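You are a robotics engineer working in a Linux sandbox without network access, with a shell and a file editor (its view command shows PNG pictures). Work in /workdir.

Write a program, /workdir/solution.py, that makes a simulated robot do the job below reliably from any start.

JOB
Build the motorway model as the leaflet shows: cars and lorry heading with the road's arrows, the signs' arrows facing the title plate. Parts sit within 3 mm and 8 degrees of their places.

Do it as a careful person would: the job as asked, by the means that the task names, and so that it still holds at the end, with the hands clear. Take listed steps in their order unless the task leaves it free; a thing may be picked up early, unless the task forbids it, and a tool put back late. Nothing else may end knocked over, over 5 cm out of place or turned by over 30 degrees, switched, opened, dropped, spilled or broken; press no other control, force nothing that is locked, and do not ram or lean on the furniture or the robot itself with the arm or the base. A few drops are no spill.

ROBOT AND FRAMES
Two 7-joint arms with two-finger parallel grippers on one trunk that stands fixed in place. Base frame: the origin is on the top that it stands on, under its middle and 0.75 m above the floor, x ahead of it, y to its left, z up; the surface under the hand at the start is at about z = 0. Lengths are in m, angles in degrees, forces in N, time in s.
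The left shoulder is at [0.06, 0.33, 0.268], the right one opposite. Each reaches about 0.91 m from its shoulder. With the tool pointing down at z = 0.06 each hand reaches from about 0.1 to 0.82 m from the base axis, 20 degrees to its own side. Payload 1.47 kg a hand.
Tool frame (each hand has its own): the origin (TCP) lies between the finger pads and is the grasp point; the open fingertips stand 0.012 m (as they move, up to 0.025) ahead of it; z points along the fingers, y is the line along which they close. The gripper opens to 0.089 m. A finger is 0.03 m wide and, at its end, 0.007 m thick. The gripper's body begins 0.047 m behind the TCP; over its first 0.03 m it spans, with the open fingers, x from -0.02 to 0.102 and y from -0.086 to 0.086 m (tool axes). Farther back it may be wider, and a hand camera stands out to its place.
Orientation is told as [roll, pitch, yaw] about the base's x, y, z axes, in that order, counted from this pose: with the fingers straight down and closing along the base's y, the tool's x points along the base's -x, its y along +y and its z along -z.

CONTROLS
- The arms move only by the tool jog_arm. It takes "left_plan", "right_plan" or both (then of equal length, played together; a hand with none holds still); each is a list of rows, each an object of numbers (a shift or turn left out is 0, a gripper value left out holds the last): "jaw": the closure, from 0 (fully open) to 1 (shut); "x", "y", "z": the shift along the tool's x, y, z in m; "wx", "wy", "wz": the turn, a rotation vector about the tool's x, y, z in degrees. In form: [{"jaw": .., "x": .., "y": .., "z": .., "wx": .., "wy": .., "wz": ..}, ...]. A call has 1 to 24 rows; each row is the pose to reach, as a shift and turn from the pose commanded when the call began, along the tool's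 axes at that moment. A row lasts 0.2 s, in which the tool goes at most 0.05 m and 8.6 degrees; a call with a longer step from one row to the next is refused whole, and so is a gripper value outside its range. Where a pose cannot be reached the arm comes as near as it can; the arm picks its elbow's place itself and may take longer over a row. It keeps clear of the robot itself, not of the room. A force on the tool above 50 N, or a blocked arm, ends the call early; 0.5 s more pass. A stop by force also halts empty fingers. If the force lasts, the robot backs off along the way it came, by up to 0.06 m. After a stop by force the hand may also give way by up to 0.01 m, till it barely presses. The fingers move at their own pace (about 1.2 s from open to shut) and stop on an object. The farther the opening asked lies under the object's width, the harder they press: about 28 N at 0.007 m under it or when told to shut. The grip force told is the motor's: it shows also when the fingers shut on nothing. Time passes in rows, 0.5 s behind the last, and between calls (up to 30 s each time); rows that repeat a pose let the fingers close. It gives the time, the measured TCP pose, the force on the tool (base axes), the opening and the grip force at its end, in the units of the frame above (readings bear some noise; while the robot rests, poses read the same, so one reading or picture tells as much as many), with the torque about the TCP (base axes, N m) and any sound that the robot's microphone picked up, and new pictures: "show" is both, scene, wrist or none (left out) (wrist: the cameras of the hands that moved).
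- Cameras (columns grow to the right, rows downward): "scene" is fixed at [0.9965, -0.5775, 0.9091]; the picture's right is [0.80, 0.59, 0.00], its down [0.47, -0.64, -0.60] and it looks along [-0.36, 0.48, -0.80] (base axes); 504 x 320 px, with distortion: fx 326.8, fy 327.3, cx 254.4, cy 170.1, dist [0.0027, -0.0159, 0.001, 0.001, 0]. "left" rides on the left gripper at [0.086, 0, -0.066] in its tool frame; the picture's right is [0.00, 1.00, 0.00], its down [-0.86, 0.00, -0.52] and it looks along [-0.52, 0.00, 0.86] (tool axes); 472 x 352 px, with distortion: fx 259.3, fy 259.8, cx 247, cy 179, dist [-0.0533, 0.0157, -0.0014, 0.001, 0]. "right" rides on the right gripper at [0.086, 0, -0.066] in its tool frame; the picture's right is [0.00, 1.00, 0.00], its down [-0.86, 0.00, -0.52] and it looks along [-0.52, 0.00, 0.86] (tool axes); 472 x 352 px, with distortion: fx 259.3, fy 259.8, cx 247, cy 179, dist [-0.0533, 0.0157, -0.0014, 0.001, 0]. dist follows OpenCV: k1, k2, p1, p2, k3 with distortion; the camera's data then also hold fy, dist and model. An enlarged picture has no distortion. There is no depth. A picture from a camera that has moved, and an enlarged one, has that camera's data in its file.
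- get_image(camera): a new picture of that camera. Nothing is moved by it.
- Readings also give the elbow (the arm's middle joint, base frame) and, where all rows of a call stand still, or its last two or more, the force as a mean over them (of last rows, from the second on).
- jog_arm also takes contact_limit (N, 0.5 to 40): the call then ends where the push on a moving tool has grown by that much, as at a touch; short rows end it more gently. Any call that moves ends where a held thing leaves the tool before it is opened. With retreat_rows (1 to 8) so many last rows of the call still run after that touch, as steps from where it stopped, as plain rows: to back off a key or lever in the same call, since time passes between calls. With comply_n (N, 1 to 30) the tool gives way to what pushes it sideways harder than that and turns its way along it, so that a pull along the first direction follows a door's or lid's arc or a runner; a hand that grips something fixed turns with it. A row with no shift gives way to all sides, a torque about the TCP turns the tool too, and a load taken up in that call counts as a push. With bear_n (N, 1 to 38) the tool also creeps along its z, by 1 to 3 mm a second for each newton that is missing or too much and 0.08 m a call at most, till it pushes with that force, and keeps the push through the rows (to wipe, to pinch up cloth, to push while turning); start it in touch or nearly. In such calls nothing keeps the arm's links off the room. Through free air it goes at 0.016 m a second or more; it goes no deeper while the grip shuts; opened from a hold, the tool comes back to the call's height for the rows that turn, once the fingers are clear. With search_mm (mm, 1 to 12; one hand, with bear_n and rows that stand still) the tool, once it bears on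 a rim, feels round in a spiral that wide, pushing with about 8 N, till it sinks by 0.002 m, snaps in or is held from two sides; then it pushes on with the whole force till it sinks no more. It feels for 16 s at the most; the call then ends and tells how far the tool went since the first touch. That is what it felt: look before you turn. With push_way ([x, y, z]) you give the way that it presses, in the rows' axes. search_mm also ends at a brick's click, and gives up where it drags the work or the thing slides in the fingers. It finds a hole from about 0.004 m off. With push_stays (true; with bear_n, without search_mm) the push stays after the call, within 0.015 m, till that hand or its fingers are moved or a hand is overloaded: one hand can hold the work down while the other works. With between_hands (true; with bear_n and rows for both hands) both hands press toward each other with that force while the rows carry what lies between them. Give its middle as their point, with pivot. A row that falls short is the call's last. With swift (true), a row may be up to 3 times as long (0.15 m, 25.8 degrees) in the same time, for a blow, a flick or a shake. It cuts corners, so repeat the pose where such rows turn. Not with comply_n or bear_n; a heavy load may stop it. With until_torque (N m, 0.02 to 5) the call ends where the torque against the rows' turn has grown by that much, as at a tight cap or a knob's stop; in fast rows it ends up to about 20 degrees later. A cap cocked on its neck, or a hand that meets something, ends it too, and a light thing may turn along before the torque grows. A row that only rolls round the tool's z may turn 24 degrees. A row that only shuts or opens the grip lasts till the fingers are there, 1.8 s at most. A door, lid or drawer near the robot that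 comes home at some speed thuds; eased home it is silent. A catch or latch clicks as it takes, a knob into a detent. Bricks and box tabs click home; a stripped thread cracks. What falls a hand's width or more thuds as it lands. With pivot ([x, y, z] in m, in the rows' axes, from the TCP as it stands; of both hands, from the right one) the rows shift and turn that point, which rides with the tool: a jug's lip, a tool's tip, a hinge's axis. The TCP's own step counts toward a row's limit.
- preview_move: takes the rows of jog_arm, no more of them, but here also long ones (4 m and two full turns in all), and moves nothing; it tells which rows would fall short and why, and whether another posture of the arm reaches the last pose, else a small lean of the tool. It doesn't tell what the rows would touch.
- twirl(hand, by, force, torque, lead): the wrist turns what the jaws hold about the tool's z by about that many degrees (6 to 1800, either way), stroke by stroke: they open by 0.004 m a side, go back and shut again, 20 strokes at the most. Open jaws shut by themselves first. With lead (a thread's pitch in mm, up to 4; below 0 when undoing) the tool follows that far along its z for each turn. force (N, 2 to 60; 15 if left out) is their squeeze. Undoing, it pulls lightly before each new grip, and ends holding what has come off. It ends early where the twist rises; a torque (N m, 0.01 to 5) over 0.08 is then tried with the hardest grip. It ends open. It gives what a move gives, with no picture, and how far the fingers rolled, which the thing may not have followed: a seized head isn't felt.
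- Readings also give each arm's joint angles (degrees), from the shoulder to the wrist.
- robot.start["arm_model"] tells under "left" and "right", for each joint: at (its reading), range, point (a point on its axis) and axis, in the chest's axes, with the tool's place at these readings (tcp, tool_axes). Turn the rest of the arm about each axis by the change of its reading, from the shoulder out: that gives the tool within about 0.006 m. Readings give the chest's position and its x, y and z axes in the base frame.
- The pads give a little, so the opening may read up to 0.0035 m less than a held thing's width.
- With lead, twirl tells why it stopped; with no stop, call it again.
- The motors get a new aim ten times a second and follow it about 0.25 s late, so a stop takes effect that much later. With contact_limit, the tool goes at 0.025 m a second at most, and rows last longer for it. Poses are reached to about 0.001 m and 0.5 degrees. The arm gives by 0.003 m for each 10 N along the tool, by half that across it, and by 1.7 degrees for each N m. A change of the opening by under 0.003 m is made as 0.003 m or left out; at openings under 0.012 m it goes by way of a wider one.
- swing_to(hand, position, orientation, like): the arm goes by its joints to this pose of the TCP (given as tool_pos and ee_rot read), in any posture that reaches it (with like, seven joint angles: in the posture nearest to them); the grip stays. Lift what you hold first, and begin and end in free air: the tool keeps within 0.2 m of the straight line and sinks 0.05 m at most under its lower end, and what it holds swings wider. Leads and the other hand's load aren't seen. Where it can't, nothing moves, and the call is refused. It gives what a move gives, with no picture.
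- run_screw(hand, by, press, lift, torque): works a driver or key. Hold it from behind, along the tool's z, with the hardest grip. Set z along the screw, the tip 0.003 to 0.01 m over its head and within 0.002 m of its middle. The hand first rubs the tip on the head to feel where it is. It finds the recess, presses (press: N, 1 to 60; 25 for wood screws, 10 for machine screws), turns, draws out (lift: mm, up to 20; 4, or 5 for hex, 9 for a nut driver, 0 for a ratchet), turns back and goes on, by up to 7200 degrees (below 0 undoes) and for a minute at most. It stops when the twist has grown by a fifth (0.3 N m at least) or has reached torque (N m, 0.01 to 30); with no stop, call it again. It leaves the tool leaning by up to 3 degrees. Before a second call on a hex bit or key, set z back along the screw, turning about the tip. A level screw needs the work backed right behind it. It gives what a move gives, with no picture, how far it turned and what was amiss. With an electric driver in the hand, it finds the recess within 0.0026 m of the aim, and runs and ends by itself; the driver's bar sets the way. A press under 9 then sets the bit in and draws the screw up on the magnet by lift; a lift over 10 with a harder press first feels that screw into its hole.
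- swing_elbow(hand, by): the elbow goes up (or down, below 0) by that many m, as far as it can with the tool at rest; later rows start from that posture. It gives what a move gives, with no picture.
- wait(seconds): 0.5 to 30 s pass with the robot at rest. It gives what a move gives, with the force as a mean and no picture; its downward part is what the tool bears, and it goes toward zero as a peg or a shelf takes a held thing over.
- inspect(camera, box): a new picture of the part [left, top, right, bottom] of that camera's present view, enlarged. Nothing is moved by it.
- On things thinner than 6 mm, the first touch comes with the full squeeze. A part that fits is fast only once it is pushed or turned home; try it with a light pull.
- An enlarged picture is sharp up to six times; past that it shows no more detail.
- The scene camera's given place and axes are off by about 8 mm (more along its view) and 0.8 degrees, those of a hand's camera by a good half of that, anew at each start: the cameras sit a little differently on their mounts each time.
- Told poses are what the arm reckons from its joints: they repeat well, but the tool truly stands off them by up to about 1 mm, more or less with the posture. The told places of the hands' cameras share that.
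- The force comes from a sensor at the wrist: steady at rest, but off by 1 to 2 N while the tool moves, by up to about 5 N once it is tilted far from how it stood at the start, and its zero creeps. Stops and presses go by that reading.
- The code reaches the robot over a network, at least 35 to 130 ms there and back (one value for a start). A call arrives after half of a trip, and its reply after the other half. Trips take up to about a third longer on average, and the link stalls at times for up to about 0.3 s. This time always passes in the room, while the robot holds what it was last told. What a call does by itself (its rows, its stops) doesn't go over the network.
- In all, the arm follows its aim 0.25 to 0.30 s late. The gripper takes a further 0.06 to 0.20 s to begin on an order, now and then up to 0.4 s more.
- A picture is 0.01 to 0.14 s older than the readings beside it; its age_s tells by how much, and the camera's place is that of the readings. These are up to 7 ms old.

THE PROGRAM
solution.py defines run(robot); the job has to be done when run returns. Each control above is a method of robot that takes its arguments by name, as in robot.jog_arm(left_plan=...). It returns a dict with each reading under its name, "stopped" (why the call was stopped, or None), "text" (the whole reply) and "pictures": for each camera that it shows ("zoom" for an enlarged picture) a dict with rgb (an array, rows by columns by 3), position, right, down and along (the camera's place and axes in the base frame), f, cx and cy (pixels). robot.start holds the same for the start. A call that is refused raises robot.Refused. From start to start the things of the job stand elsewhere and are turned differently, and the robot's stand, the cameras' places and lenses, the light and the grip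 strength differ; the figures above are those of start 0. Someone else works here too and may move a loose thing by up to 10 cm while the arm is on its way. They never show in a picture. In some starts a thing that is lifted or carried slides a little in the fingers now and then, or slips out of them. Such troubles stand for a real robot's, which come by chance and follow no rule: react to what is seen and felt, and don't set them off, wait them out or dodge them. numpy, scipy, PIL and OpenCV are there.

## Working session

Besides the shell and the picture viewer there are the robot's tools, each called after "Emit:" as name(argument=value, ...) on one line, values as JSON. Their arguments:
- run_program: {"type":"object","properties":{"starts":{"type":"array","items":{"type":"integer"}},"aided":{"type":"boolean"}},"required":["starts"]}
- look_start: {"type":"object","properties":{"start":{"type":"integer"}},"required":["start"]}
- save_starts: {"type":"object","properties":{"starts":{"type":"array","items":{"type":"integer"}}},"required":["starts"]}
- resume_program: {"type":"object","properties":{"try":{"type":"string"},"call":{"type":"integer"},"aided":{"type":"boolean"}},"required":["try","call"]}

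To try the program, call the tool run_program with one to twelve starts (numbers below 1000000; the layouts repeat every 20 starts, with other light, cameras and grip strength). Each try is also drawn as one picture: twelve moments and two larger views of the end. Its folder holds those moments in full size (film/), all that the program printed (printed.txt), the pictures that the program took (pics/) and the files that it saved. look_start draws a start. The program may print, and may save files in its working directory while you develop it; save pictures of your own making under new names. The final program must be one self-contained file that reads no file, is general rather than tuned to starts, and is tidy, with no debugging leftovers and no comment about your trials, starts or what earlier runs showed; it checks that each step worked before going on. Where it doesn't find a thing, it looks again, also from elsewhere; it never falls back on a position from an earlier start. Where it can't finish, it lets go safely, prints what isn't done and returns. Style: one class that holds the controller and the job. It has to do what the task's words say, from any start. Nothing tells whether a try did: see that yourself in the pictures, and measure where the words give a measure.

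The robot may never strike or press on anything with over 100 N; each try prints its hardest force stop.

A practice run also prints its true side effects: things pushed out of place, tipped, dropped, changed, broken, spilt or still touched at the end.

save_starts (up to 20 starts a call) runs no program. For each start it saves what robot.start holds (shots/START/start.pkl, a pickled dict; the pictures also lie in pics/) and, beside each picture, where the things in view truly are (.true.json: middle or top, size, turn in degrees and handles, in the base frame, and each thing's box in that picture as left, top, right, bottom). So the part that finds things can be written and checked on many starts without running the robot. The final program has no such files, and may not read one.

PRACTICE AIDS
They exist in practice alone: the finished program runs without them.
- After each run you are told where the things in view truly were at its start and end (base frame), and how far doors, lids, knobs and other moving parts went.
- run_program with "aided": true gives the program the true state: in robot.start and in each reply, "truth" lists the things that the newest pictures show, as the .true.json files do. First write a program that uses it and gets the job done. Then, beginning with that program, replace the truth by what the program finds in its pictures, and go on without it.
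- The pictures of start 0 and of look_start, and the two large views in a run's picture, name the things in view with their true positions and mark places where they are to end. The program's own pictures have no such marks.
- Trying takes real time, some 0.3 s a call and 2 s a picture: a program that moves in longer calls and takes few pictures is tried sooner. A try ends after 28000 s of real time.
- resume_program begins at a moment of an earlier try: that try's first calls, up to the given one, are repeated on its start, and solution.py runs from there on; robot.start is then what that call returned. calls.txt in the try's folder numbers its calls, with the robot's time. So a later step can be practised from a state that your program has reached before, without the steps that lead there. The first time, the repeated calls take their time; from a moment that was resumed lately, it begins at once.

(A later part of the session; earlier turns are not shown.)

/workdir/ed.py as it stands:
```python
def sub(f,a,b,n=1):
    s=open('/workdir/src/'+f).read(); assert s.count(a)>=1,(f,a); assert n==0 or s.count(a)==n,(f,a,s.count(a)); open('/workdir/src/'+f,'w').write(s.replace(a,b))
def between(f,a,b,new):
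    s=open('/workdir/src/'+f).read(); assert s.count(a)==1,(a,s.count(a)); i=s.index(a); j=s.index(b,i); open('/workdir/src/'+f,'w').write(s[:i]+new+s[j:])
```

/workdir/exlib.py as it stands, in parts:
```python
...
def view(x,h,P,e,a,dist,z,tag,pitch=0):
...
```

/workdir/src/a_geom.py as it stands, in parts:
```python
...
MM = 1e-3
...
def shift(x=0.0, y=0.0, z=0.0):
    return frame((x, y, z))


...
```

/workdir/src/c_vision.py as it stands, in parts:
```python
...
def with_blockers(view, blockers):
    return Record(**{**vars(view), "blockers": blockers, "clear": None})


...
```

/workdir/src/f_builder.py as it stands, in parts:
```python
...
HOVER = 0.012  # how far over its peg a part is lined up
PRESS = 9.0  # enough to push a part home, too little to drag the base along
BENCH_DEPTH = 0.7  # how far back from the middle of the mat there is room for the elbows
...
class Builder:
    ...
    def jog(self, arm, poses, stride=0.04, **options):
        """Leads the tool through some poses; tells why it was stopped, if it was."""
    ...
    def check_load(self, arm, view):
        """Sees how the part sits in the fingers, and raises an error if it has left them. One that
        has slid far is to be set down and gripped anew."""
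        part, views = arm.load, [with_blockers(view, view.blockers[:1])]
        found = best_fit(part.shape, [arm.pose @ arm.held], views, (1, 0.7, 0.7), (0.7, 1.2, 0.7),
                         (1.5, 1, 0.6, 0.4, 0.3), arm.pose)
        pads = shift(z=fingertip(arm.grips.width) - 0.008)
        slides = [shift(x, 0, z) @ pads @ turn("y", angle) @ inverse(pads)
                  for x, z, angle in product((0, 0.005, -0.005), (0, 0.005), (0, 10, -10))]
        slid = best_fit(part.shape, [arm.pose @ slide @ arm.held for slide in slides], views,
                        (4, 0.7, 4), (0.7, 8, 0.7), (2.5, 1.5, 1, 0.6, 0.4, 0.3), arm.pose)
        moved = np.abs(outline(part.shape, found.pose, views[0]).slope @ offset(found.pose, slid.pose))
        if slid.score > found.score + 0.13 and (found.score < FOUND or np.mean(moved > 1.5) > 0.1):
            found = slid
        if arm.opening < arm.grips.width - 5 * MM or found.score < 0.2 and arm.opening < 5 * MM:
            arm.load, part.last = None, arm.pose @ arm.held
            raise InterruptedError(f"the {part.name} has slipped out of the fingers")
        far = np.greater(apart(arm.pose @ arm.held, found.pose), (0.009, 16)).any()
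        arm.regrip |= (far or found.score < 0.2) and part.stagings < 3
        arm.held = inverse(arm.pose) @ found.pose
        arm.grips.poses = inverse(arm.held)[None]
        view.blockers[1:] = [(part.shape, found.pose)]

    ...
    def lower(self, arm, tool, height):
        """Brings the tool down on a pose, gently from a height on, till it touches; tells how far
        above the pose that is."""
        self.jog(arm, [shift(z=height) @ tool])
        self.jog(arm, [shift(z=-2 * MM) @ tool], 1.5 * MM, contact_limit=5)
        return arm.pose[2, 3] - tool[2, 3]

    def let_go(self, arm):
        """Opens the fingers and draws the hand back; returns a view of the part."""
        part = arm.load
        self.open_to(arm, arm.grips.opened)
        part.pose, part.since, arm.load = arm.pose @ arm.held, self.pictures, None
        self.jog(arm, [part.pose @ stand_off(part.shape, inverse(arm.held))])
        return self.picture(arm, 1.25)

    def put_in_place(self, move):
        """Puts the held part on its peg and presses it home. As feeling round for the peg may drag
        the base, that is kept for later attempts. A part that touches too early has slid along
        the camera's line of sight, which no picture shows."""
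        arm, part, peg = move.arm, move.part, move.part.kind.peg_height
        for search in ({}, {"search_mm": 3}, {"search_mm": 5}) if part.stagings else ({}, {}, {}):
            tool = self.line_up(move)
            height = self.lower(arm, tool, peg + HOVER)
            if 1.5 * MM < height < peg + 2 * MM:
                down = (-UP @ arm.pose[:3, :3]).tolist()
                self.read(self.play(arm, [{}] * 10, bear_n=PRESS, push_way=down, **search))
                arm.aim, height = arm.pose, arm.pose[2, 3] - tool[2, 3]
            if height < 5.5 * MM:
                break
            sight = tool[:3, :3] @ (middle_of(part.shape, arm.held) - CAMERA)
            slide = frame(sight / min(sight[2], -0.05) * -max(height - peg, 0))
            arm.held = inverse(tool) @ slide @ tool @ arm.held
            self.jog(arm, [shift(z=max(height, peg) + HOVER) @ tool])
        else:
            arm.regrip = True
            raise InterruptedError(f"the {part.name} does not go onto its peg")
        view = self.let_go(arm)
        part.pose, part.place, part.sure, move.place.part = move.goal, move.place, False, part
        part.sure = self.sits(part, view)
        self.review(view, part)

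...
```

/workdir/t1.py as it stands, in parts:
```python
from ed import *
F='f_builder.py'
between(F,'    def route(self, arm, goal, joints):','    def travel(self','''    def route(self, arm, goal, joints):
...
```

```bash
cd /workdir; for r in runs/014_* runs/013_start5* runs/012_start22 runs/011*; do echo "== $r"; grep -E "lowered|let go|bear_n" $r/printed.txt | awk '/lowered/{printf "\n L%s", $2} /bear_n/{printf " P"} /let go/{gsub(/\]/,""); printf " G%s", $NF}' | tr '\n' ';' ; echo; done; sed -n 1,140p src/d_search.py
```

```text
== runs/014_start30
; L-0.1 G-0.1; L5.6 P G-0.7; L0.1 G0.1; L0.1 G0.1; L0.3 G0.3; L-0.3 G-0.3; L1.0 G1.; L6.3 P G0.5; L-0.3 G-0.3; L-0.2 G-0.2; L0.3 G0.3; L0.6 G0.6; L-0.6 G-0.6; L-0.5 G-0.5; L0.4 G0.4; L-0.2 G-0.2; L-0.2 G-0.2; L-0.7 G-0.7; L-0.9 G-0.9
== runs/014_start41
; L-0.5 G-0.5; L-0.6 G-0.6; L0.1 G0.1; L0.2 G0.2; L0.0 G0.; L-0.3 G-0.3; L1.1 G1.1; L0.7 G0.7; L-0.1 G-0.1; L-0.1 G-0.1; L0.5 G0.5; L6.4 P G-0.3; L-0.0 G-0.; L1.5 G1.5; L-0.0 G-0.; L10.6; L8.1 P; L7.9 P; L0.2 G0.2; L7.4 P; L7.2 P; L7.5 P; L-0.8 G-0.8; L-0.4 G-0.4; L10.9; L8.5 P; L8.4 P; L0.8 G0.8; L0.6 G0.6; L-0.2 G-0.2; L0.1 G0.1
== runs/014_start65
; L5.5 P G-0.6; L-0.1 G-0.1; L-0.2 G-0.2; L-0.0 G-0.; L-0.6 G-0.6; L-0.4 G-0.4; L0.9 G0.9; L1.3 G1.3; L-0.2 G-0.2; L0.1 G0.1; L0.3 G0.3; L0.2 G0.2; L1.3 G1.3; L-0.3 G-0.3; L5.9 P; L10.9; L-0.5 G-0.5; L-0.1 G-0.1; L1.1 G1.1; L0.1 G0.1; L-0.6 G-0.6; L-0.6 G-0.6; L-0.2 G-0.2
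== runs/014_start68
; L-0.2 G-0.2; L-0.2 G-0.2; L-0.2 G-0.2; L5.7 P G-0.2; L0.2 G0.2; L-0.1 G-0.1; L0.8 G0.8; L-0.0 G-0.; L0.2 G0.2; L-0.3 G-0.3; L0.5 G0.5; L0.7 G0.7; L0.4 G0.4; L-0.5 G-0.5; L-0.2 G-0.2; L8.6 P; L8.4 P; L8.5 P; L1.0 G1.; L-0.2 G-0.2; L0.6 G0.6; L-0.2 G-0.2; L-0.6 G-0.6
== runs/013_start55
; L-0.7 G-0.7; L-0.0 G-0.; L-0.3 G-0.3; L0.1 G0.1; L0.4 G0.4; L-0.6 G-0.6; L0.6 G0.6; L1.4 G1.4; L-0.1 G-0.1; L0.1 G0.1; L-0.2 G-0.2; L0.2 G0.2; L1.0 G1.; L0.3 G0.3; L4.6 P; L4.4 P; L4.8 G4.8; L6.8 P G0.2; L-0.2 G-0.2; L3.3 G3.3; L3.8 G3.8; L3.4 G3.4; L0.1 G0.1; L0.2 G0.2; L-0.2 G-0.2; L-0.6 G-0.6
== runs/013_start56
; L8.5 P G2.3; L6.4 P G-0.; L1.0 G1.; L-0.1 G-0.1; L-0.1 G-0.1; L0.1 G0.1; L0.0 G0.; L0.8 G0.8; L0.9 G0.9; L12.6; L12.7; L6.5 G6.5; L0.1 G0.1; L-0.5 G-0.5; L0.1 G0.1; L0.5 G0.5; L0.8 G0.8; L2.3 P G1.9; L2.9 P; L3.1 P; L3.6 G3.6; L10.6 P; L4.4 G4.4; L-1.1 G-1.1; L-0.5 G-0.5; L0.3 G0.3; L-0.4 G-0.4; L-0.7 G-0.7
== runs/012_start22
; L-0.3 G-0.3; L-0.5 G-0.5; L-0.5 G-0.5; L0.5 G0.5; L0.6 G0.6; L6.3 P G0.4; L-0.6 G-0.6; L0.1 G0.1; L-0.0 G-0.; L0.4 G0.4; L0.2 G0.2; L-0.3 G-0.3; L0.0 G0.; L0.9 G0.9; L0.6 G0.6; L0.3 G0.3; L0.2 G0.2; L-0.1 G-0.1; L0.2 G0.2; L-0.2 G-0.2
== runs/011_start40
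; L-0.4 G-0.4; L0.0 G0.; L5.5 P G-0.5; L-0.6 G-0.6; L-0.2 G-0.2; L0.1 G0.1; L-0.1 G-0.1; L6.2 P G-0.1; L-0.3 G-0.3; L0.7 G0.7; L0.6 G0.6; L-0.1 G-0.1; L0.2 G0.2; L-0.6 G-0.6; L0.2 G0.2; L0.9 G0.9; L-0.1 G-0.1; L-0.5 G-0.5; L-0.7 G-0.7; L-0.7 G-0.7; L-0.2 G-0.2
== runs/011_start44
; L-0.0 G-0.; L-0.4 G-0.4; L0.7 G0.7; L1.7 P G1.5; L3.2 P; L1.8 P G1.6; L-0.2 G-0.2; L0.7 G0.7; L0.5 G0.5; L-0.2 G-0.2; L0.5 G0.5; L-0.0 G-0.; L0.4 G0.4; L-1.5 G-1.5; L1.2 G1.2; L6.3 P; L1.0 G1.; L-0.1 G-0.1; L0.2 G0.2; L0.3 G0.3; L-0.4 G-0.4; L-0.3 G-0.3


# ---------------------------------------------------------------- searching

# Each paint looks like some mix of two colours, give or take a spread in hue.
PAINTS = {
    "grey": ((99, 118, 131), (125, 126, 122), 0.08), "white": ((122, 141, 153), (150, 151, 146), 0.08),
    "dark": ((33, 38, 45), (42, 42, 42), 0.12), "road": ((50, 58, 66), (70, 73, 74), 0.08),
    "grass": ((42, 75, 36), (68, 85, 62), 0.1), "green": ((40, 85, 36), (58, 80, 52), 0.11),
    "red": ((150, 32, 30), (95, 55, 55), 0.14), "yellow": ((170, 140, 25), (135, 120, 60), 0.12),
    "blue": ((22, 58, 122), (74, 100, 145), 0.14), "teal": ((8, 85, 58), (58, 90, 78), 0.13),
    "orange": ((165, 88, 15), (150, 110, 77), 0.13), "brown": ((52, 44, 38), (46, 44, 42), 0.09),
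    "azure": ((15, 70, 112), (54, 100, 144), 0.14), "mat": ((76, 71, 60), (160, 122, 80), 0.06),
}
ROAD_HUE = np.array([-0.11, 0.09])
BINS = 8  # directions of edges


def hue(rgb):
    logs = np.log(np.asarray(rgb, np.float32) + 8)
    return logs[..., ::2] - logs[..., 1:2]


def swell(image, radius):
    size = 2 * int(radius) + 1
    return cv2.dilate(image, cv2.getStructuringElement(cv2.MORPH_ELLIPSE, (size, size)))


def paint_map(view, paint):
    """How well each pixel agrees with a paint, from 0 to 1."""
    if paint not in view.maps:
        first, second, spread = PAINTS[paint]
        away, way = hue(view.rgb) - view.cast - hue(first), hue(second) - hue(first)
        away -= np.clip(away @ way / (way @ way), 0, 1)[..., None] * way
        misfit = (away ** 2).sum(-1) / spread ** 2
        lighter = np.log((view.rgb.sum(-1) + 24) / (sum(first) + 24))
        misfit += (np.maximum(lighter - 0.7, 0) / 0.5) ** 2 * (paint in ("dark", "brown"))
        misfit += (np.maximum(-lighter - 0.8, 0) / 0.3) ** 2
        view.maps[paint] = np.exp(-misfit / 2).astype(np.float32)
    return view.maps[paint]


def road_cast(base, pose, view):
    """The hue that a camera adds, going by the colour of the road."""
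    pixels = visible(base, pose, view, base.skin, base.paint == "road")[1]
    return np.median(sample(np.moveaxis(hue(view.rgb), -1, 0), pixels), axis=1) - ROAD_HUE


def edge_maps(view, radius):
    """For each direction, how clear an edge runs that way within the radius of each pixel."""
    if radius not in view.maps:
        dx, dy = (cv2.Sobel(view.image, -1, *order, ksize=1) / 2 for order in ((1, 0), (0, 1)))
        double = (dx * dx - dy * dy).sum(-1) + 2j * (dx * dy).sum(-1)
        strength = np.sqrt(np.abs(double)) / (view.image[..., 0] + DARK)
        angle = np.angle(double) / 2
        grid = np.stack(np.meshgrid(*map(np.arange, strength.shape[::-1])), -1).astype(np.float32)
        normal = np.stack([np.cos(angle), np.sin(angle)], -1).astype(np.float32)
        worth = strength ** 2 / (strength ** 2 + (2 * view.faint) ** 2)
        for side in (1, -1):
            worth *= strength >= cv2.remap(strength, grid + side * normal, None, cv2.INTER_LINEAR)
        maps = np.array([swell((worth * np.maximum(np.cos(2 * (angle - k * np.pi / BINS)), 0) ** 2)
                               .astype(np.float32), radius) for k in range(BINS)])
        maps = np.array([cv2.GaussianBlur(m, (0, 0), 0.4 * radius) for m in maps])
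        maps -= 0.5 * cv2.GaussianBlur(maps.mean(0), (0, 0), 3.0 * radius)
        view.maps[radius] = maps.astype(np.float16)
    return view.maps[radius]


def direction_bins(normals):
    return np.round(np.arctan2(normals[..., 1], normals[..., 0]) * BINS / np.pi).astype(int) % BINS


def sample(image, pixels):
    rows, columns = image.shape[-2:]
    return image[..., np.clip(pixels[..., 1] + 0.5, 0, rows - 1).astype(int),
                 np.clip(pixels[..., 0] + 0.5, 0, columns - 1).astype(int)]


def sees(view, points, border=6):
    """Which points near the table the view shows past what blocks it."""
    if view.clear is None:
        rows, columns = view.image.shape[:2]
        pixels = np.stack(np.meshgrid(np.arange(0, columns, 4), np.arange(0, rows, 4)), -1)
        rays = np.insert((pixels - view.centre) / view.f, 2, 1, -1) @ view.pose[:3, :3].T
        eye = view.pose[:3, 3]
        ground = eye + rays * (eye[2] - 0.025) / np.maximum(-rays[..., 2:], 0.1)
        view.clear = unblocked(ground.reshape(-1, 3), eye, view.blockers).reshape(pixels.shape[:2])
    pixels, depth = project(view, carry(inverse(view.pose), points))
    return in_picture(view, pixels, border) & sample(view.clear, pixels / 4), pixels, depth


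def unexplained(line, view, background):
    """Which edge samples do not run along an edge of the shapes behind them."""
    free = np.ones(len(line.index), bool)
    for other in (outline(shape, pose, view) for shape, pose in background):
        between = line.pixels[:, None] - other.pixels
        free &= ~((np.abs((between * other.normals).sum(-1)) < 2.5)
                  & (np.linalg.norm(between, axis=-1) < 4 * MM * other.gain + 1)
                  & (np.abs(line.normals @ other.normals.T) > 0.95)).any(1)
    return free


def appraise(shape, pose, views, background=()):
    """How well the edges and colours in the views bear out a pose, and how much of it they show.
    Edges that the background explains do not count."""
    edges, colours, share = [], [], 0.0
    for view in views:
        line = outline(shape, pose, view)
        sight = unit((inverse(pose) @ view.pose)[:3, 3] - shape.skin)
        front = (shape.normals * sight).sum(1) > 0.25
        keep, pixels, _ = visible(shape, pose, view, shape.skin, front)
        free = np.flatnonzero(unexplained(line, view, background))
        if len(free) and keep.any():
            radius = int(np.clip(shape.slack * np.median(line.gain), 1, 3))
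            found = sample(edge_maps(view, radius), line.pixels)
            edges.append(found[direction_bins(line.normals[free]), free])
            colours += [sample(paint_map(view, paint), pixels[shape.paint[keep] == paint])
                        for paint in np.unique(shape.paint[keep])]
            share += keep.sum() / front.sum()
    if not edges:
        return Record(edges=0.0, colours=0.0, share=0.0, score=0.0)
    edges, colours = np.concatenate(edges).mean(dtype=float), np.concatenate(colours).mean(dtype=float)
    return Record(edges=edges, colours=colours, share=share, score=max(edges, 0) * np.sqrt(colours))


def match_tile(shape, poses, spots, view, step):
    """Scores the poses, moved to each of some spots that lie close together, in one view."""
    seen = inverse(view.pose) @ frame(spots.mean(0)) @ poses
    eyes = inverse(seen)[:, :3, 3]
    known, pixels, depth = sees(view, np.r_[spots, spots.mean(0)[None]] + middle_of(shape, poses[0]))
    radius = max(int(round(0.7 * step * view.f / depth[-1])), 1)
    rows, columns = view.image.shape[:2]

    def mean(maps, layers, points, shown):
        shown[:, 0] = True
        pose, index = np.nonzero(shown)
        at = np.round(project(view, carry(seen, points))[0][pose, index]).astype(np.int32)
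        moved = np.round(pixels[:-1] - pixels[-1]).astype(np.int32)
        u, v = (at[:, 0] + moved[:, :1]).clip(0, columns - 1), (at[:, 1] + moved[:, 1:]).clip(0, rows - 1)
        values = maps.take((layers[pose, index].astype(np.int32) * rows + v) * columns + u)
```

```bash
cd /workdir; cat src/c_vision.py
```

```text
# ---------------------------------------------------------------- pictures

DARK = 25.0  # added to the brightness that contrasts are measured against


def project(view, points):
    """Pixels and depths of points given in the camera's axes."""
    depth = np.maximum(points[..., 2], 1e-3)
    return points[..., :2] / depth[..., None] * view.f + view.centre, depth


def in_picture(view, pixels, border=2):
    rows, columns = view.image.shape[:2]
    return ((pixels[..., 0] > border) & (pixels[..., 0] < columns - 1 - border)
            & (pixels[..., 1] > border) & (pixels[..., 1] < rows - 1 - border))


def hidden(planes, points, eye, margin):
    """Whether a solid, swollen by the margin, stands between the points and the eye."""
    near = points @ planes[:, :3].T + planes[:, 3] - margin
    far = planes[:, :3] @ eye + planes[:, 3] - margin
    crossing = near / np.where(np.abs(near - far) < 1e-12, 1e-12, near - far)
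    enters = np.where(near > 0, np.where(far > 0, 2, crossing), 0).max(1)
    return enters < np.where((near <= 0) & (far > 0), crossing, 1).min(1)


def unblocked(points, eye, blockers):
    """Which points no blocker, a shape with its pose in the points' axes, hides."""
    clear = np.ones(len(points), bool)
    for shape, pose in blockers:
        back = inverse(pose)
        spots, source = carry(back, points), carry(back, eye[None])[0]
        miss = np.linalg.norm(np.cross(shape.middle - source, unit(spots - source)), axis=1)
        near = np.flatnonzero(miss < np.linalg.norm(shape.size) / 2 + 2 * MM)
        for planes in shape.planes if len(near) else ():
            clear[near[hidden(planes, spots[near], source, 0.8 * MM)]] = False
    return clear


def facing_edges(shape, eye, index=slice(None)):
    """For one eye or many: which edge samples show, where they lie and which way is across them."""
    sight = unit(eye[..., None, :] - shape.points[index])
    one, two = (shape.one[index] * sight).sum(-1), (shape.two[index] * sight).sum(-1)
    rim = (one > 0) != (two > 0)
    across = unit(np.cross(shape.along[index], sight))
    across *= np.where((across * shape.out[index]).sum(-1) < 0, -1, 1)[..., None]
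    bulge = np.where(rim[..., None], across, shape.out[index])
    shown = rim | shape.sharp[index] & (np.minimum(one, two) > 0.15)
    return shown, shape.points[index] + shape.rounding[index, None] * bulge, across


def visible(shape, pose, view, points, shown, owner=-1):
    """Which of the shown points lie in the view, hidden by no solid but their owner."""
    seen = inverse(view.pose) @ pose
    eye = inverse(seen)[:3, 3]
    pixels, depth = project(view, carry(seen, points))
    keep = shown & in_picture(view, pixels, 3) & (depth > 0.02)
    for k, planes in enumerate(shape.planes):
        rest = keep & (owner != k)
        keep[rest] = ~hidden(planes, points[rest], eye, -0.25 * MM)
    blockers = [(other, inverse(pose) @ place) for other, place in view.blockers]
    keep[keep] = unblocked(points[keep], eye, blockers)
    return keep, pixels[keep], depth[keep]


def outline(shape, pose, view):
    """The edge samples that the view shows, with pixels, normals and how a step moves them."""
    seen = inverse(view.pose) @ pose
    shown, points, across = facing_edges(shape, inverse(seen)[:3, 3])
    keep, pixels, depth = visible(shape, pose, view, points, shown, shape.owner)
    across, points = across[keep], points[keep]
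    tilt = (across @ seen[:3, :3].T)[:, :2]
    gain = view.f / depth / np.linalg.norm(tilt, axis=1)
    return Record(index=np.flatnonzero(keep), pixels=pixels, normals=unit(tilt), gain=gain,
                  slope=np.c_[across, np.cross(points, across)] * gain[:, None])


def contrast(view, line, brighter, reach):
    """How sharply the picture changes across each edge sample, pixel by pixel along its normal."""
    steps = np.arange(-reach - 3, reach + 4)
    along = line.normals[:, ::-1] * [-1, 1]
    profile = 0
    for aside in (-1.5, 0, 1.5):
        spots = (line.pixels + aside * along)[:, None] + steps[:, None] * line.normals[:, None]
        profile = profile + cv2.remap(view.image, spots.astype(np.float32), None, cv2.INTER_LINEAR,
                                      borderMode=cv2.BORDER_REPLICATE)
    light = profile[..., 0]
    change = (profile[:, 2:-4] - profile[:, 4:-2]) / 2
    ridge = (light[:, 2:-4] + light[:, 3:-3] + light[:, 4:-2]) / 6 - (light[:, :-6] + light[:, 6:]) / 4
    kind = brighter[:, None]
    strength = np.where(kind == 0, np.linalg.norm(change, axis=2),
                        np.sign(kind) * np.where(np.abs(kind) == RIDGE, ridge, change[..., 0]))
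    return np.maximum(strength, 0) / (light.mean(1, keepdims=True) + 3 * DARK)


def match(view, line, brighter, spread):
    """Each sample's distance to the likeliest edge within about the spread (pixels), and that
    edge's worth from 0 to 1."""
    reach = int(2.5 * spread) + 2
    strength = contrast(view, line, brighter, reach)
    before, here, after = strength[:, :-2], strength[:, 1:-1], strength[:, 2:]
    peak = (here >= before) & (here > after)
    place = np.arange(1 - reach, reach) + np.clip(
        0.5 * (after - before) / np.maximum(2 * here - before - after, 1e-6), -0.5, 0.5)
    worth = peak * here ** 2 / (here ** 2 + view.faint ** 2)
    rank = worth * (here + 1e-6) ** 0.3 * np.exp(-0.5 * (place / spread) ** 2)
    best = np.arange(len(rank)), rank.argmax(1)
    return place[best], worth[best]


def fit(shape, pose, views, guess, weights, spreads=(3, 2, 1, 0.5, 0.3)):
    """Moves a pose till the shape's edges lie on those in the views.

    The guess holds the pose with its weights; the spreads (mm) tell how far off the edges are
    sought in each round."""
    result = Record(pose=pose, weights=np.zeros((6, 6)), support=0.0, count=0)
    for spread in spreads:
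        slopes, gaps, worths, scales = [], [], [], []
        for view in views:
            line = outline(shape, result.pose, view)
            if len(line.index):
                scale = max(spread * MM * np.median(line.gain), 0.9)
                gap, worth = match(view, line, shape.brighter[line.index], scale)
                slopes.append(line.slope), gaps.append(gap), worths.append(worth)
                scales.append(np.full(len(gap), scale))
        if not slopes:
            break
        slope, gap, worth, scale = map(np.concatenate, (slopes, gaps, worths, scales))
        pull, step = offset(result.pose, guess), np.zeros(6)
        for narrowing in (1.0, 0.8, 0.6, 0.6):
            weight = worth / (1 + ((gap - slope @ step) / (narrowing * scale)) ** 2) ** 2 / scale ** 2
            result.weights = slope.T @ (slope * weight[:, None]) / 2
            step = np.linalg.solve(result.weights + weights, slope.T @ (weight * gap) / 2 + weights @ pull)
        result.pose, result.count = nudged(result.pose, step), len(gap)
        result.support = np.mean(worth * np.exp(-0.5 * ((gap - slope @ step) / scale) ** 2))
    return result


def with_blockers(view, blockers):
    return Record(**{**vars(view), "blockers": blockers, "clear": None})


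def showing(shape, pose, views):
    """The nearest few of the views that have a shape at this pose in their picture."""
    middle = middle_of(shape, pose)
    near = [view for view in views if np.linalg.norm(view.pose[:3, 3] - middle) < 0.55
            and in_picture(view, project(view, carry(inverse(view.pose), middle[None])[0])[0], 0)]
    return sorted(near, key=lambda view: np.linalg.norm(view.pose[:3, 3] - middle) / view.f)[:4]


def camera_pose(picture):
    axes = np.array([picture["right"], picture["down"], picture["along"]]).T
    return frame(picture["position"], Rotation.from_matrix(axes).as_matrix())


def develop(picture, cast=0.0):
    """A view without distortion, as brightness and two colour differences. The cast is the hue
    that the camera adds."""
    rgb, f, centre = picture["rgb"], picture["f"], np.array([picture["cx"], picture["cy"]])
    if "dist" in picture:
        lens = np.array([[f, 0, centre[0]], [0, picture["fy"], centre[1]], [0, 0, 1]])
        ideal = np.array([[f, 0, centre[0]], [0, f, centre[1]], [0, 0, 1]])
        rgb = cv2.undistort(rgb, lens, np.array(picture["dist"], float), None, ideal)
    smooth = cv2.GaussianBlur(rgb.astype(np.float32), (0, 0), 0.7)
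    image = smooth @ np.float32([[0.3, 1, 0.5], [0.5, -1, 0.5], [0.2, 0, -1]])
    change = np.linalg.norm(image[:, 2:] - image[:, :-2], axis=2) / 2
    grain = np.median(change / (image[:, 1:-1, 0] + DARK))
    return Record(rgb=smooth, image=image, f=f, centre=centre, faint=max(2 * grain, 0.008), maps={},
                  cast=cast, pose=camera_pose(picture), blockers=[], clear=None)
```

```bash
cd /workdir; grep -nE "lowered [5-9]|lowered 1[0-9]" -B4 -A3 runs/014_start41/printed.txt | cut -c1-190 | head -120
```

```text
152- recheck p63 0.54 (-0.9 0.2 0.1 | -0.1 -0.1 -3.2)
153- load w11.9 firm 0.70 slid 0.70 (-0.3 0.1 0.1 | -0.3 0.0 -0.1)
154- base sup 0.88 (-0.6 0.0 0.3 | -0.0 0.0 -0.2)
155-  #310 jog_arm {'contact_limit': 5} z 71.1 F [0.1, 0.1, -0.3] stop: stopped in row 12 (right hand): the force on the tool changed by as much as was asked; the commanded pose now lies on 
156: lowered 6.4 [0.3 0. ]
157-  #311 jog_arm {'bear_n': 9.0} z 64.4 F [-3.6, -2.8, 9.7] stop: None
158- let go [ 0.3  0.3 -0.3]
159- base sup 0.90 (0.2 0.0 0.6 | -0.0 -0.0 0.0)
--
204- base sup 0.92 (-0.1 -0.9 0.2 | -0.0 -0.0 -0.1)
205- load w2.6 firm 0.71 slid 0.71 (0.0 -0.1 -0.0 | -0.1 0.1 -0.0)
206- base sup 0.91 (-0.0 0.2 0.1 | -0.0 -0.0 -0.0)
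207-  #394 jog_arm {'contact_limit': 5} z 153.8 F [0.1, -0.2, 0.7] stop: stopped in row 10 (right hand): the force on the tool changed by as much as was asked; the commanded pose now lies on
208: lowered 10.6 [0.6 0.2]
209- load w2.6 firm 0.64 slid 0.63 (0.4 -0.1 -0.2 | -0.0 0.3 -0.0)
210- base sup 0.91 (-0.1 0.2 0.2 | -0.0 -0.1 -0.0)
211-  #399 jog_arm {'contact_limit': 5} z 154.2 F [0.2, 0.5, 0.9] stop: stopped in row 12 (right hand): the force on the tool changed by as much as was asked; the commanded pose now lies on 
212: lowered 8.1 [-0.1  0.4]
213-  #400 jog_arm {'bear_n': 9.0} z 153.6 F [-0.1, -0.6, 8.0] stop: None
214- load w2.6 firm 0.65 slid 0.67 (0.1 -0.0 -0.1 | -0.0 -0.1 0.0)
215- base sup 0.92 (0.3 -0.2 -0.0 | -0.0 -0.0 0.1)
216- load w2.6 firm 0.62 slid 0.62 (-0.0 -0.0 -0.0 | -0.0 -0.0 0.0)
217- base sup 0.90 (-0.5 0.3 0.1 | -0.0 -0.0 -0.1)
218-  #408 jog_arm {'contact_limit': 5} z 154.0 F [0.8, 0.5, 0.6] stop: stopped in row 13 (right hand): the force on the tool changed by as much as was asked; the commanded pose now lies on 
219: lowered 7.9 [ 0.1 -0.1]
220-  #409 jog_arm {'bear_n': 9.0} z 153.4 F [-0.5, -0.6, 9.6] stop: None
221-Setback: the green sign does not go onto its peg
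222--- call 410 real 1608
--
237- base sup 0.92 (0.0 -0.0 0.1 | -0.0 0.1 0.1)
238- load w2.6 firm 0.66 slid 0.66 (-0.1 0.1 0.0 | 0.1 -0.0 -0.0)
239- base sup 0.91 (0.2 -0.1 -0.2 | -0.0 0.0 -0.0)
240-  #441 jog_arm {'contact_limit': 5} z 155.3 F [0.1, 0.2, 1.1] stop: stopped in row 12 (right hand): the force on the tool changed by as much as was asked; the commanded pose now lies on 
241: lowered 7.4 [0.1 0.6]
242-  #442 jog_arm {'bear_n': 9.0} z 155.1 F [-1.8, -0.5, 9.3] stop: None
243- load w2.6 firm 0.66 slid 0.66 (-0.0 0.0 0.1 | 0.0 0.0 0.0)
244- base sup 0.92 (-0.3 0.2 -0.2 | -0.0 0.0 -0.0)
245- load w2.6 firm 0.61 slid 0.62 (-0.0 0.0 0.1 | 0.1 -0.1 -0.0)
246- base sup 0.92 (0.1 -0.1 -0.1 | -0.0 0.0 -0.0)
247-  #450 jog_arm {'contact_limit': 5} z 155.1 F [0.4, 0.4, 1.1] stop: stopped in row 13 (right hand): the force on the tool changed by as much as was asked; the commanded pose now lies on 
248: lowered 7.2 [0.2 0.5]
249-  #451 jog_arm {'bear_n': 9.0, 'search_mm': 3} z 155.2 F [-1.5, 0.9, 7.8] stop: None
250- load w2.6 firm 0.63 slid 0.63 (-0.0 0.0 0.1 | 0.0 0.0 0.0)
251- base sup 0.92 (-0.3 0.1 -0.3 | -0.0 0.0 0.0)
252- load w2.6 firm 0.68 slid 0.71 (-0.0 0.0 0.0 | 0.0 -0.1 0.0)
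253- base sup 0.92 (-0.2 0.1 -0.2 | -0.0 0.0 -0.0)
254-  #459 jog_arm {'contact_limit': 5} z 155.2 F [0.4, 0.5, 1.0] stop: stopped in row 12 (right hand): the force on the tool changed by as much as was asked; the commanded pose now lies on 
255: lowered 7.5 [-0.1  0.1]
256-  #460 jog_arm {'bear_n': 9.0, 'search_mm': 5} z 155.9 F [2.3, -0.6, 9.0] stop: None
257-Setback: the green sign does not go onto its peg
258--- call 461 real 1901
--
289- base sup 0.78 (0.0 0.3 -0.1 | 0.0 0.0 0.0)
290- load w2.6 firm 0.70 slid 0.75 (0.2 -0.0 -0.0 | -0.0 -0.0 0.0)
291- base sup 0.89 (0.1 0.1 -0.3 | -0.0 0.1 0.1)
292-  #514 jog_arm {'contact_limit': 5} z 153.7 F [0.5, 0.0, 1.0] stop: stopped in row 10 (right hand): the force on the tool changed by as much as was asked; the commanded pose now lies on 
293: lowered 10.9 [0.3 0.2]
294- load w2.6 firm 0.71 slid 0.72 (0.3 -0.1 -0.1 | -0.0 0.2 -0.1)
295- base sup 0.88 (0.2 -0.2 -0.4 | -0.0 0.1 -0.0)
296-  #519 jog_arm {'contact_limit': 5} z 154.3 F [0.2, -0.1, 1.0] stop: stopped in row 10 (right hand): the force on the tool changed by as much as was asked; the commanded pose now lies on
297: lowered 8.5 [ 0.4 -0. ]
298-  #520 jog_arm {'bear_n': 9.0} z 153.7 F [0.0, -0.2, 8.6] stop: None
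299- load w2.6 firm 0.70 slid 0.74 (0.2 0.0 -0.0 | 0.0 0.4 0.0)
300- base sup 0.84 (-0.2 -0.3 0.2 | -0.0 0.0 -0.0)
301- load w2.6 firm 0.74 slid 0.74 (0.0 0.0 0.1 | -0.0 0.1 0.0)
302- base sup 0.88 (-0.0 -0.0 -0.1 | -0.0 0.1 0.0)
303-  #528 jog_arm {'contact_limit': 5} z 154.4 F [0.2, 0.1, 1.2] stop: stopped in row 12 (right hand): the force on the tool changed by as much as was asked; the commanded pose now lies on 
304: lowered 8.4 [0.5 0.1]
305-  #529 jog_arm {'bear_n': 9.0} z 153.8 F [-0.7, -0.2, 8.5] stop: None
306-Setback: the orange sign does not go onto its peg
307--- call 530 real 2103
```

```bash
cd /workdir; cat > e1.py <<'EOF'
from ed import *
between('f_builder.py','        part, views = arm.load, [with_blockers(view, view.blockers[:1])]','        if arm.opening < arm.grips.width - 5 * MM or','''        part = arm.load
        found = fit_in_hand(part.shape, arm, [with_blockers(view, view.blockers[:1])])
''')
sub('f_builder.py','''        self.jog(arm, [shift(z=-2 * MM) @ tool], 1.5 * MM, contact_limit=5)''','''        self.jog(arm, [shift(z=-6 * MM) @ tool], 1.5 * MM, contact_limit=5)''',1)
sub('f_builder.py','if 1.5 * MM < height < peg + 2 * MM:','if 1.5 * MM < height < peg + 5 * MM:',1)
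sub('f_builder.py','if height < 5.5 * MM:','if height < SEATED:',1)
sub('f_builder.py','PRESS = 9.0 ','SEATED = 0.0062  # a part that stays higher than this stands on top of its peg\nPRESS = 9.0 ',1)
EOF
cat ed.py; python3 e1.py; sed -n 140,274p src/d_search.py; grep -n "fit_in_hand" -B4 -A14 src/f_builder.py
```

```text
def sub(f,a,b,n=1):
    s=open('/workdir/src/'+f).read(); assert s.count(a)>=1,(f,a); assert n==0 or s.count(a)==n,(f,a,s.count(a)); open('/workdir/src/'+f,'w').write(s.replace(a,b))
def between(f,a,b,new):
    s=open('/workdir/src/'+f).read(); assert s.count(a)==1,(a,s.count(a)); i=s.index(a); j=s.index(b,i); open('/workdir/src/'+f,'w').write(s[:i]+new+s[j:])
        values = maps.take((layers[pose, index].astype(np.int32) * rows + v) * columns + u)
        counts = shown.sum(1)
        return np.add.reduceat(values, np.cumsum(counts) - counts, 1, np.float32) / counts

    shown, points, across = facing_edges(shape, eyes, slice(None, None, len(shape.points) // 200 + 1))
    edges = mean(edge_maps(view, radius), direction_bins(across @ seen[:, :3, :3].swapaxes(1, 2)),
                 points, shown)
    some = slice(None, None, len(shape.skin) // 80 + 1)
    paints, layers = np.unique(shape.paint[some], return_inverse=True)
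    shown = (shape.normals[some] * unit(eyes[:, None] - shape.skin[some])).sum(-1) > 0.25
    colours = mean(np.array([paint_map(view, paint) for paint in paints]),
                   np.broadcast_to(layers, shown.shape), shape.skin[some], shown)
    return known[:-1, None] * np.maximum(edges, 0) * np.sqrt(colours), known[:-1]


def sift(shape, rest, spots, views, step):
    """The spots where the views show the shape's main colour, and edges near by."""
    paints, counts = np.unique(shape.paint, return_counts=True)
    votes, looks = np.zeros(len(spots)), np.zeros(len(spots))
    for view in views:
        known, pixels, depth = sees(view, spots + middle_of(shape, rest))
        if known.any():
            scale = view.f / np.median(depth[known])
            painted = swell(paint_map(view, paints[counts.argmax()]), 1.3 * step * scale + 1)
            width = 2 * int((0.5 * np.median(shape.size) + step) * scale) + 1
            lively = cv2.dilate(edge_maps(view, 1).astype(np.float32).max(0), np.ones((width, width)))
            votes += known * sample((painted > 0.4) & (lively > 0.45), pixels)
            looks += known
    return spots[votes > 0.49 * looks]


def propose(shape, rest, sweep, spots, views, step):
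    """Likely poses with their scores: the shape at rest on one of the spots, which are a step
    apart, and turned by up to the sweep (degrees)."""
    radius = np.linalg.norm(carry(rest, shape.corners)[:, :2], axis=1).max()
    count = int(np.ceil(np.radians(sweep) * radius / (1.5 * step))) + 1
    poses = turn("z", np.arange(count) * sweep / count) @ rest
    tiles = np.unique(np.floor(spots[:, :2] / (9 * step)), axis=0, return_inverse=True)[1].ravel()
    known, _, depths = map(np.array, zip(*[sees(view, spots + middle_of(shape, rest)) for view in views]))
    detail = known * np.array([[view.f] for view in views]) / depths
    found = []
    for tile in (tiles == k for k in np.unique(tiles)):
        results = [match_tile(shape, poses, spots[tile], views[k], step)
                   for k in np.argsort(-detail[:, tile].sum(1))[:2] if known[k, tile].any()]
        if results:
            scores = sum(r[0] for r in results) / (sum(r[1] for r in results)[:, None] + 0.3)
            for sector in np.array_split(np.arange(count), min(count, max(sweep // 90, 1))):
                pose = sector[scores[:, sector].max(0).argmax()]
                spot = scores[:, pose].argmax()
                found.append((scores[spot, pose], frame(spots[tile][spot]) @ poses[pose]))
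    return found


def best_fit(shape, guesses, views, millimetres, degrees, spreads, parent=np.eye(4)):
    """The best of the fits from some guesses, with its score. The guesses may be off by so much
    along and about the parent's axes; the first is preferred a little."""
    results = []
    for guess in guesses:
        weights = trust(millimetres, degrees, inverse(parent) @ guess)
        found = fit(shape, guess, views, guess, weights, spreads)
        verdict = appraise(shape, found.pose, views)
        found.score, found.share = verdict.score, verdict.share
        results.append(found)
    return max(results, key=lambda found: found.score + 0.02 * (found is results[0]))


def likeliest(proposals, count):
    return [pose for _, pose in sorted(proposals, key=lambda proposal: -proposal[0])[:count]]


def seek(shape, rest, sweep, spots, views, step):
    """The best fit of a large thing that rests on one of the spots, in views that may be some
    millimetres off."""
    guesses = likeliest(propose(shape, rest, sweep, spots, views, step), 8)
    return best_fit(shape, guesses or [frame(spots.mean(0)) @ rest], views, (15, 15, 8), (0.7, 0.7, 5),
                    step / MM * np.array([1.2, 0.9, 0.6, 0.4, 0.3]))


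def levelled(rest, pose):
    """The nearest pose that is the rest, shifted and turned on the level."""
    upright = pose @ inverse(rest)
    return shift(*upright[:2, 3]) @ turn("z", heading(upright)) @ rest


def overlap(one, pose, other, other_pose):
    """The share of one shape's skin that lies in or on another shape."""
    points = carry(inverse(other_pose) @ pose, one.skin[::3])
    return np.any([inside(planes, points, 1.5 * MM) for planes in other.planes], axis=0).mean()


def clash(one, pose, other, other_pose):
    """Whether two shapes take up the same room."""
    return max(overlap(one, pose, other, other_pose), overlap(other, other_pose, one, pose)) > 0.1


def mark_sighting(kind, pose, views):
    """How unevenly bright the line of a kind's mark is, if the views show that it is there;
    -1 if they show that it is not; else 0."""
    if not kind.mark:
        return 0
    start, end = kind.mark.corners
    across = np.cross(unit(end - start), kind.mark.normal) * MM
    points = np.concatenate([np.linspace(start, end, 45) + k * across for k in (-1.5, 0, 1.5)])
    best, uneven = 0.6, np.nan
    for view in views:
        sight = (inverse(pose) @ view.pose)[:3, 3] - points.mean(0)
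        facing = unit(sight) @ kind.mark.normal
        detail = facing * view.f * MM / np.linalg.norm(sight)
        if facing < 0.4 or detail < best:
            continue
        found = best_fit(kind.shape, [pose], [view], 1, 0.5, (1.5, 0.8, 0.5))
        keep, pixels, _ = visible(kind.shape, found.pose, view, points, np.ones(len(points), bool))
        if found.score > 0.33 and keep.all():
            light = sample(view.image[..., 0], pixels).reshape(3, -1).mean(0)
            light = np.convolve(light, np.array([1, 2, 3, 3, 2, 1]) / 12, "valid")
            shading = np.linspace(light[:3].mean(), light[-3:].mean(), len(light))
            best, uneven = detail, np.ptp(light - shading) / (light.mean() + DARK)
    return uneven if uneven > 0.26 and best > 0.85 else -1 if uneven < 0.16 else 0


def open_ways(kind, fits, views):
    """Of the fits of a part each way round, those that the views leave open, the best first; and
    the normals of the faces that have yet to be seen to tell them apart."""
    fits = sorted(fits, key=lambda found: -found.score - 0.03 * found.pose[2, 2])
    if not kind.mark:
        fits = [found for found in fits if found.score > fits[0].score - 0.09]
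        return fits, [side * fits[0].pose[:3, 0] for side in (1, -1) if len(fits) > 1]
    fits = [found for found in fits if found.score > fits[0].score - 0.15]
    marks = [mark_sighting(kind, found.pose, views) for found in fits]
    if max(marks) > 0:
        return [fits[np.argmax(marks)]], []
    unseen = [found for found, mark in zip(fits, marks) if mark == 0]
    normals = [found.pose[:3, :3] @ kind.mark.normal for found in unseen]
    return (sorted(unseen or fits, key=lambda found: -round(found.pose[2, 2])),
            [normal for normal in normals if normal[2] > -0.5])
846-    def check_load(self, arm, view):
847-        """Sees how the part sits in the fingers, and raises an error if it has left them. One that
848-        has slid far is to be set down and gripped anew."""
849-        part = arm.load
850:        found = fit_in_hand(part.shape, arm, [with_blockers(view, view.blockers[:1])])
851-        if arm.opening < arm.grips.width - 5 * MM or found.score < 0.2 and arm.opening < 5 * MM:
852-            arm.load, part.last = None, arm.pose @ arm.held
853-            raise InterruptedError(f"the {part.name} has slipped out of the fingers")
854-        far = np.greater(apart(arm.pose @ arm.held, found.pose), (0.009, 16)).any()
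855-        arm.regrip |= (far or found.score < 0.2) and part.stagings < 3
856-        arm.held = inverse(arm.pose) @ found.pose
857-        arm.grips.poses = inverse(arm.held)[None]
858-        view.blockers[1:] = [(part.shape, found.pose)]
859-
860-    def check_base(self, view):
861-        """The base's pose in a close view; if it has been moved, it is sought and an error raised."""
862-        shape, views, spreads = self.base.pegged, [self.staged(view)], (2.5, 1.5, 0.8, 0.5, 0.3)
863-        found = best_fit(shape, [self.base.pose], views, (2, 2, 0.6), (0.1, 0.1, 0.5), spreads)
864-        if found.support < 0.75:
```

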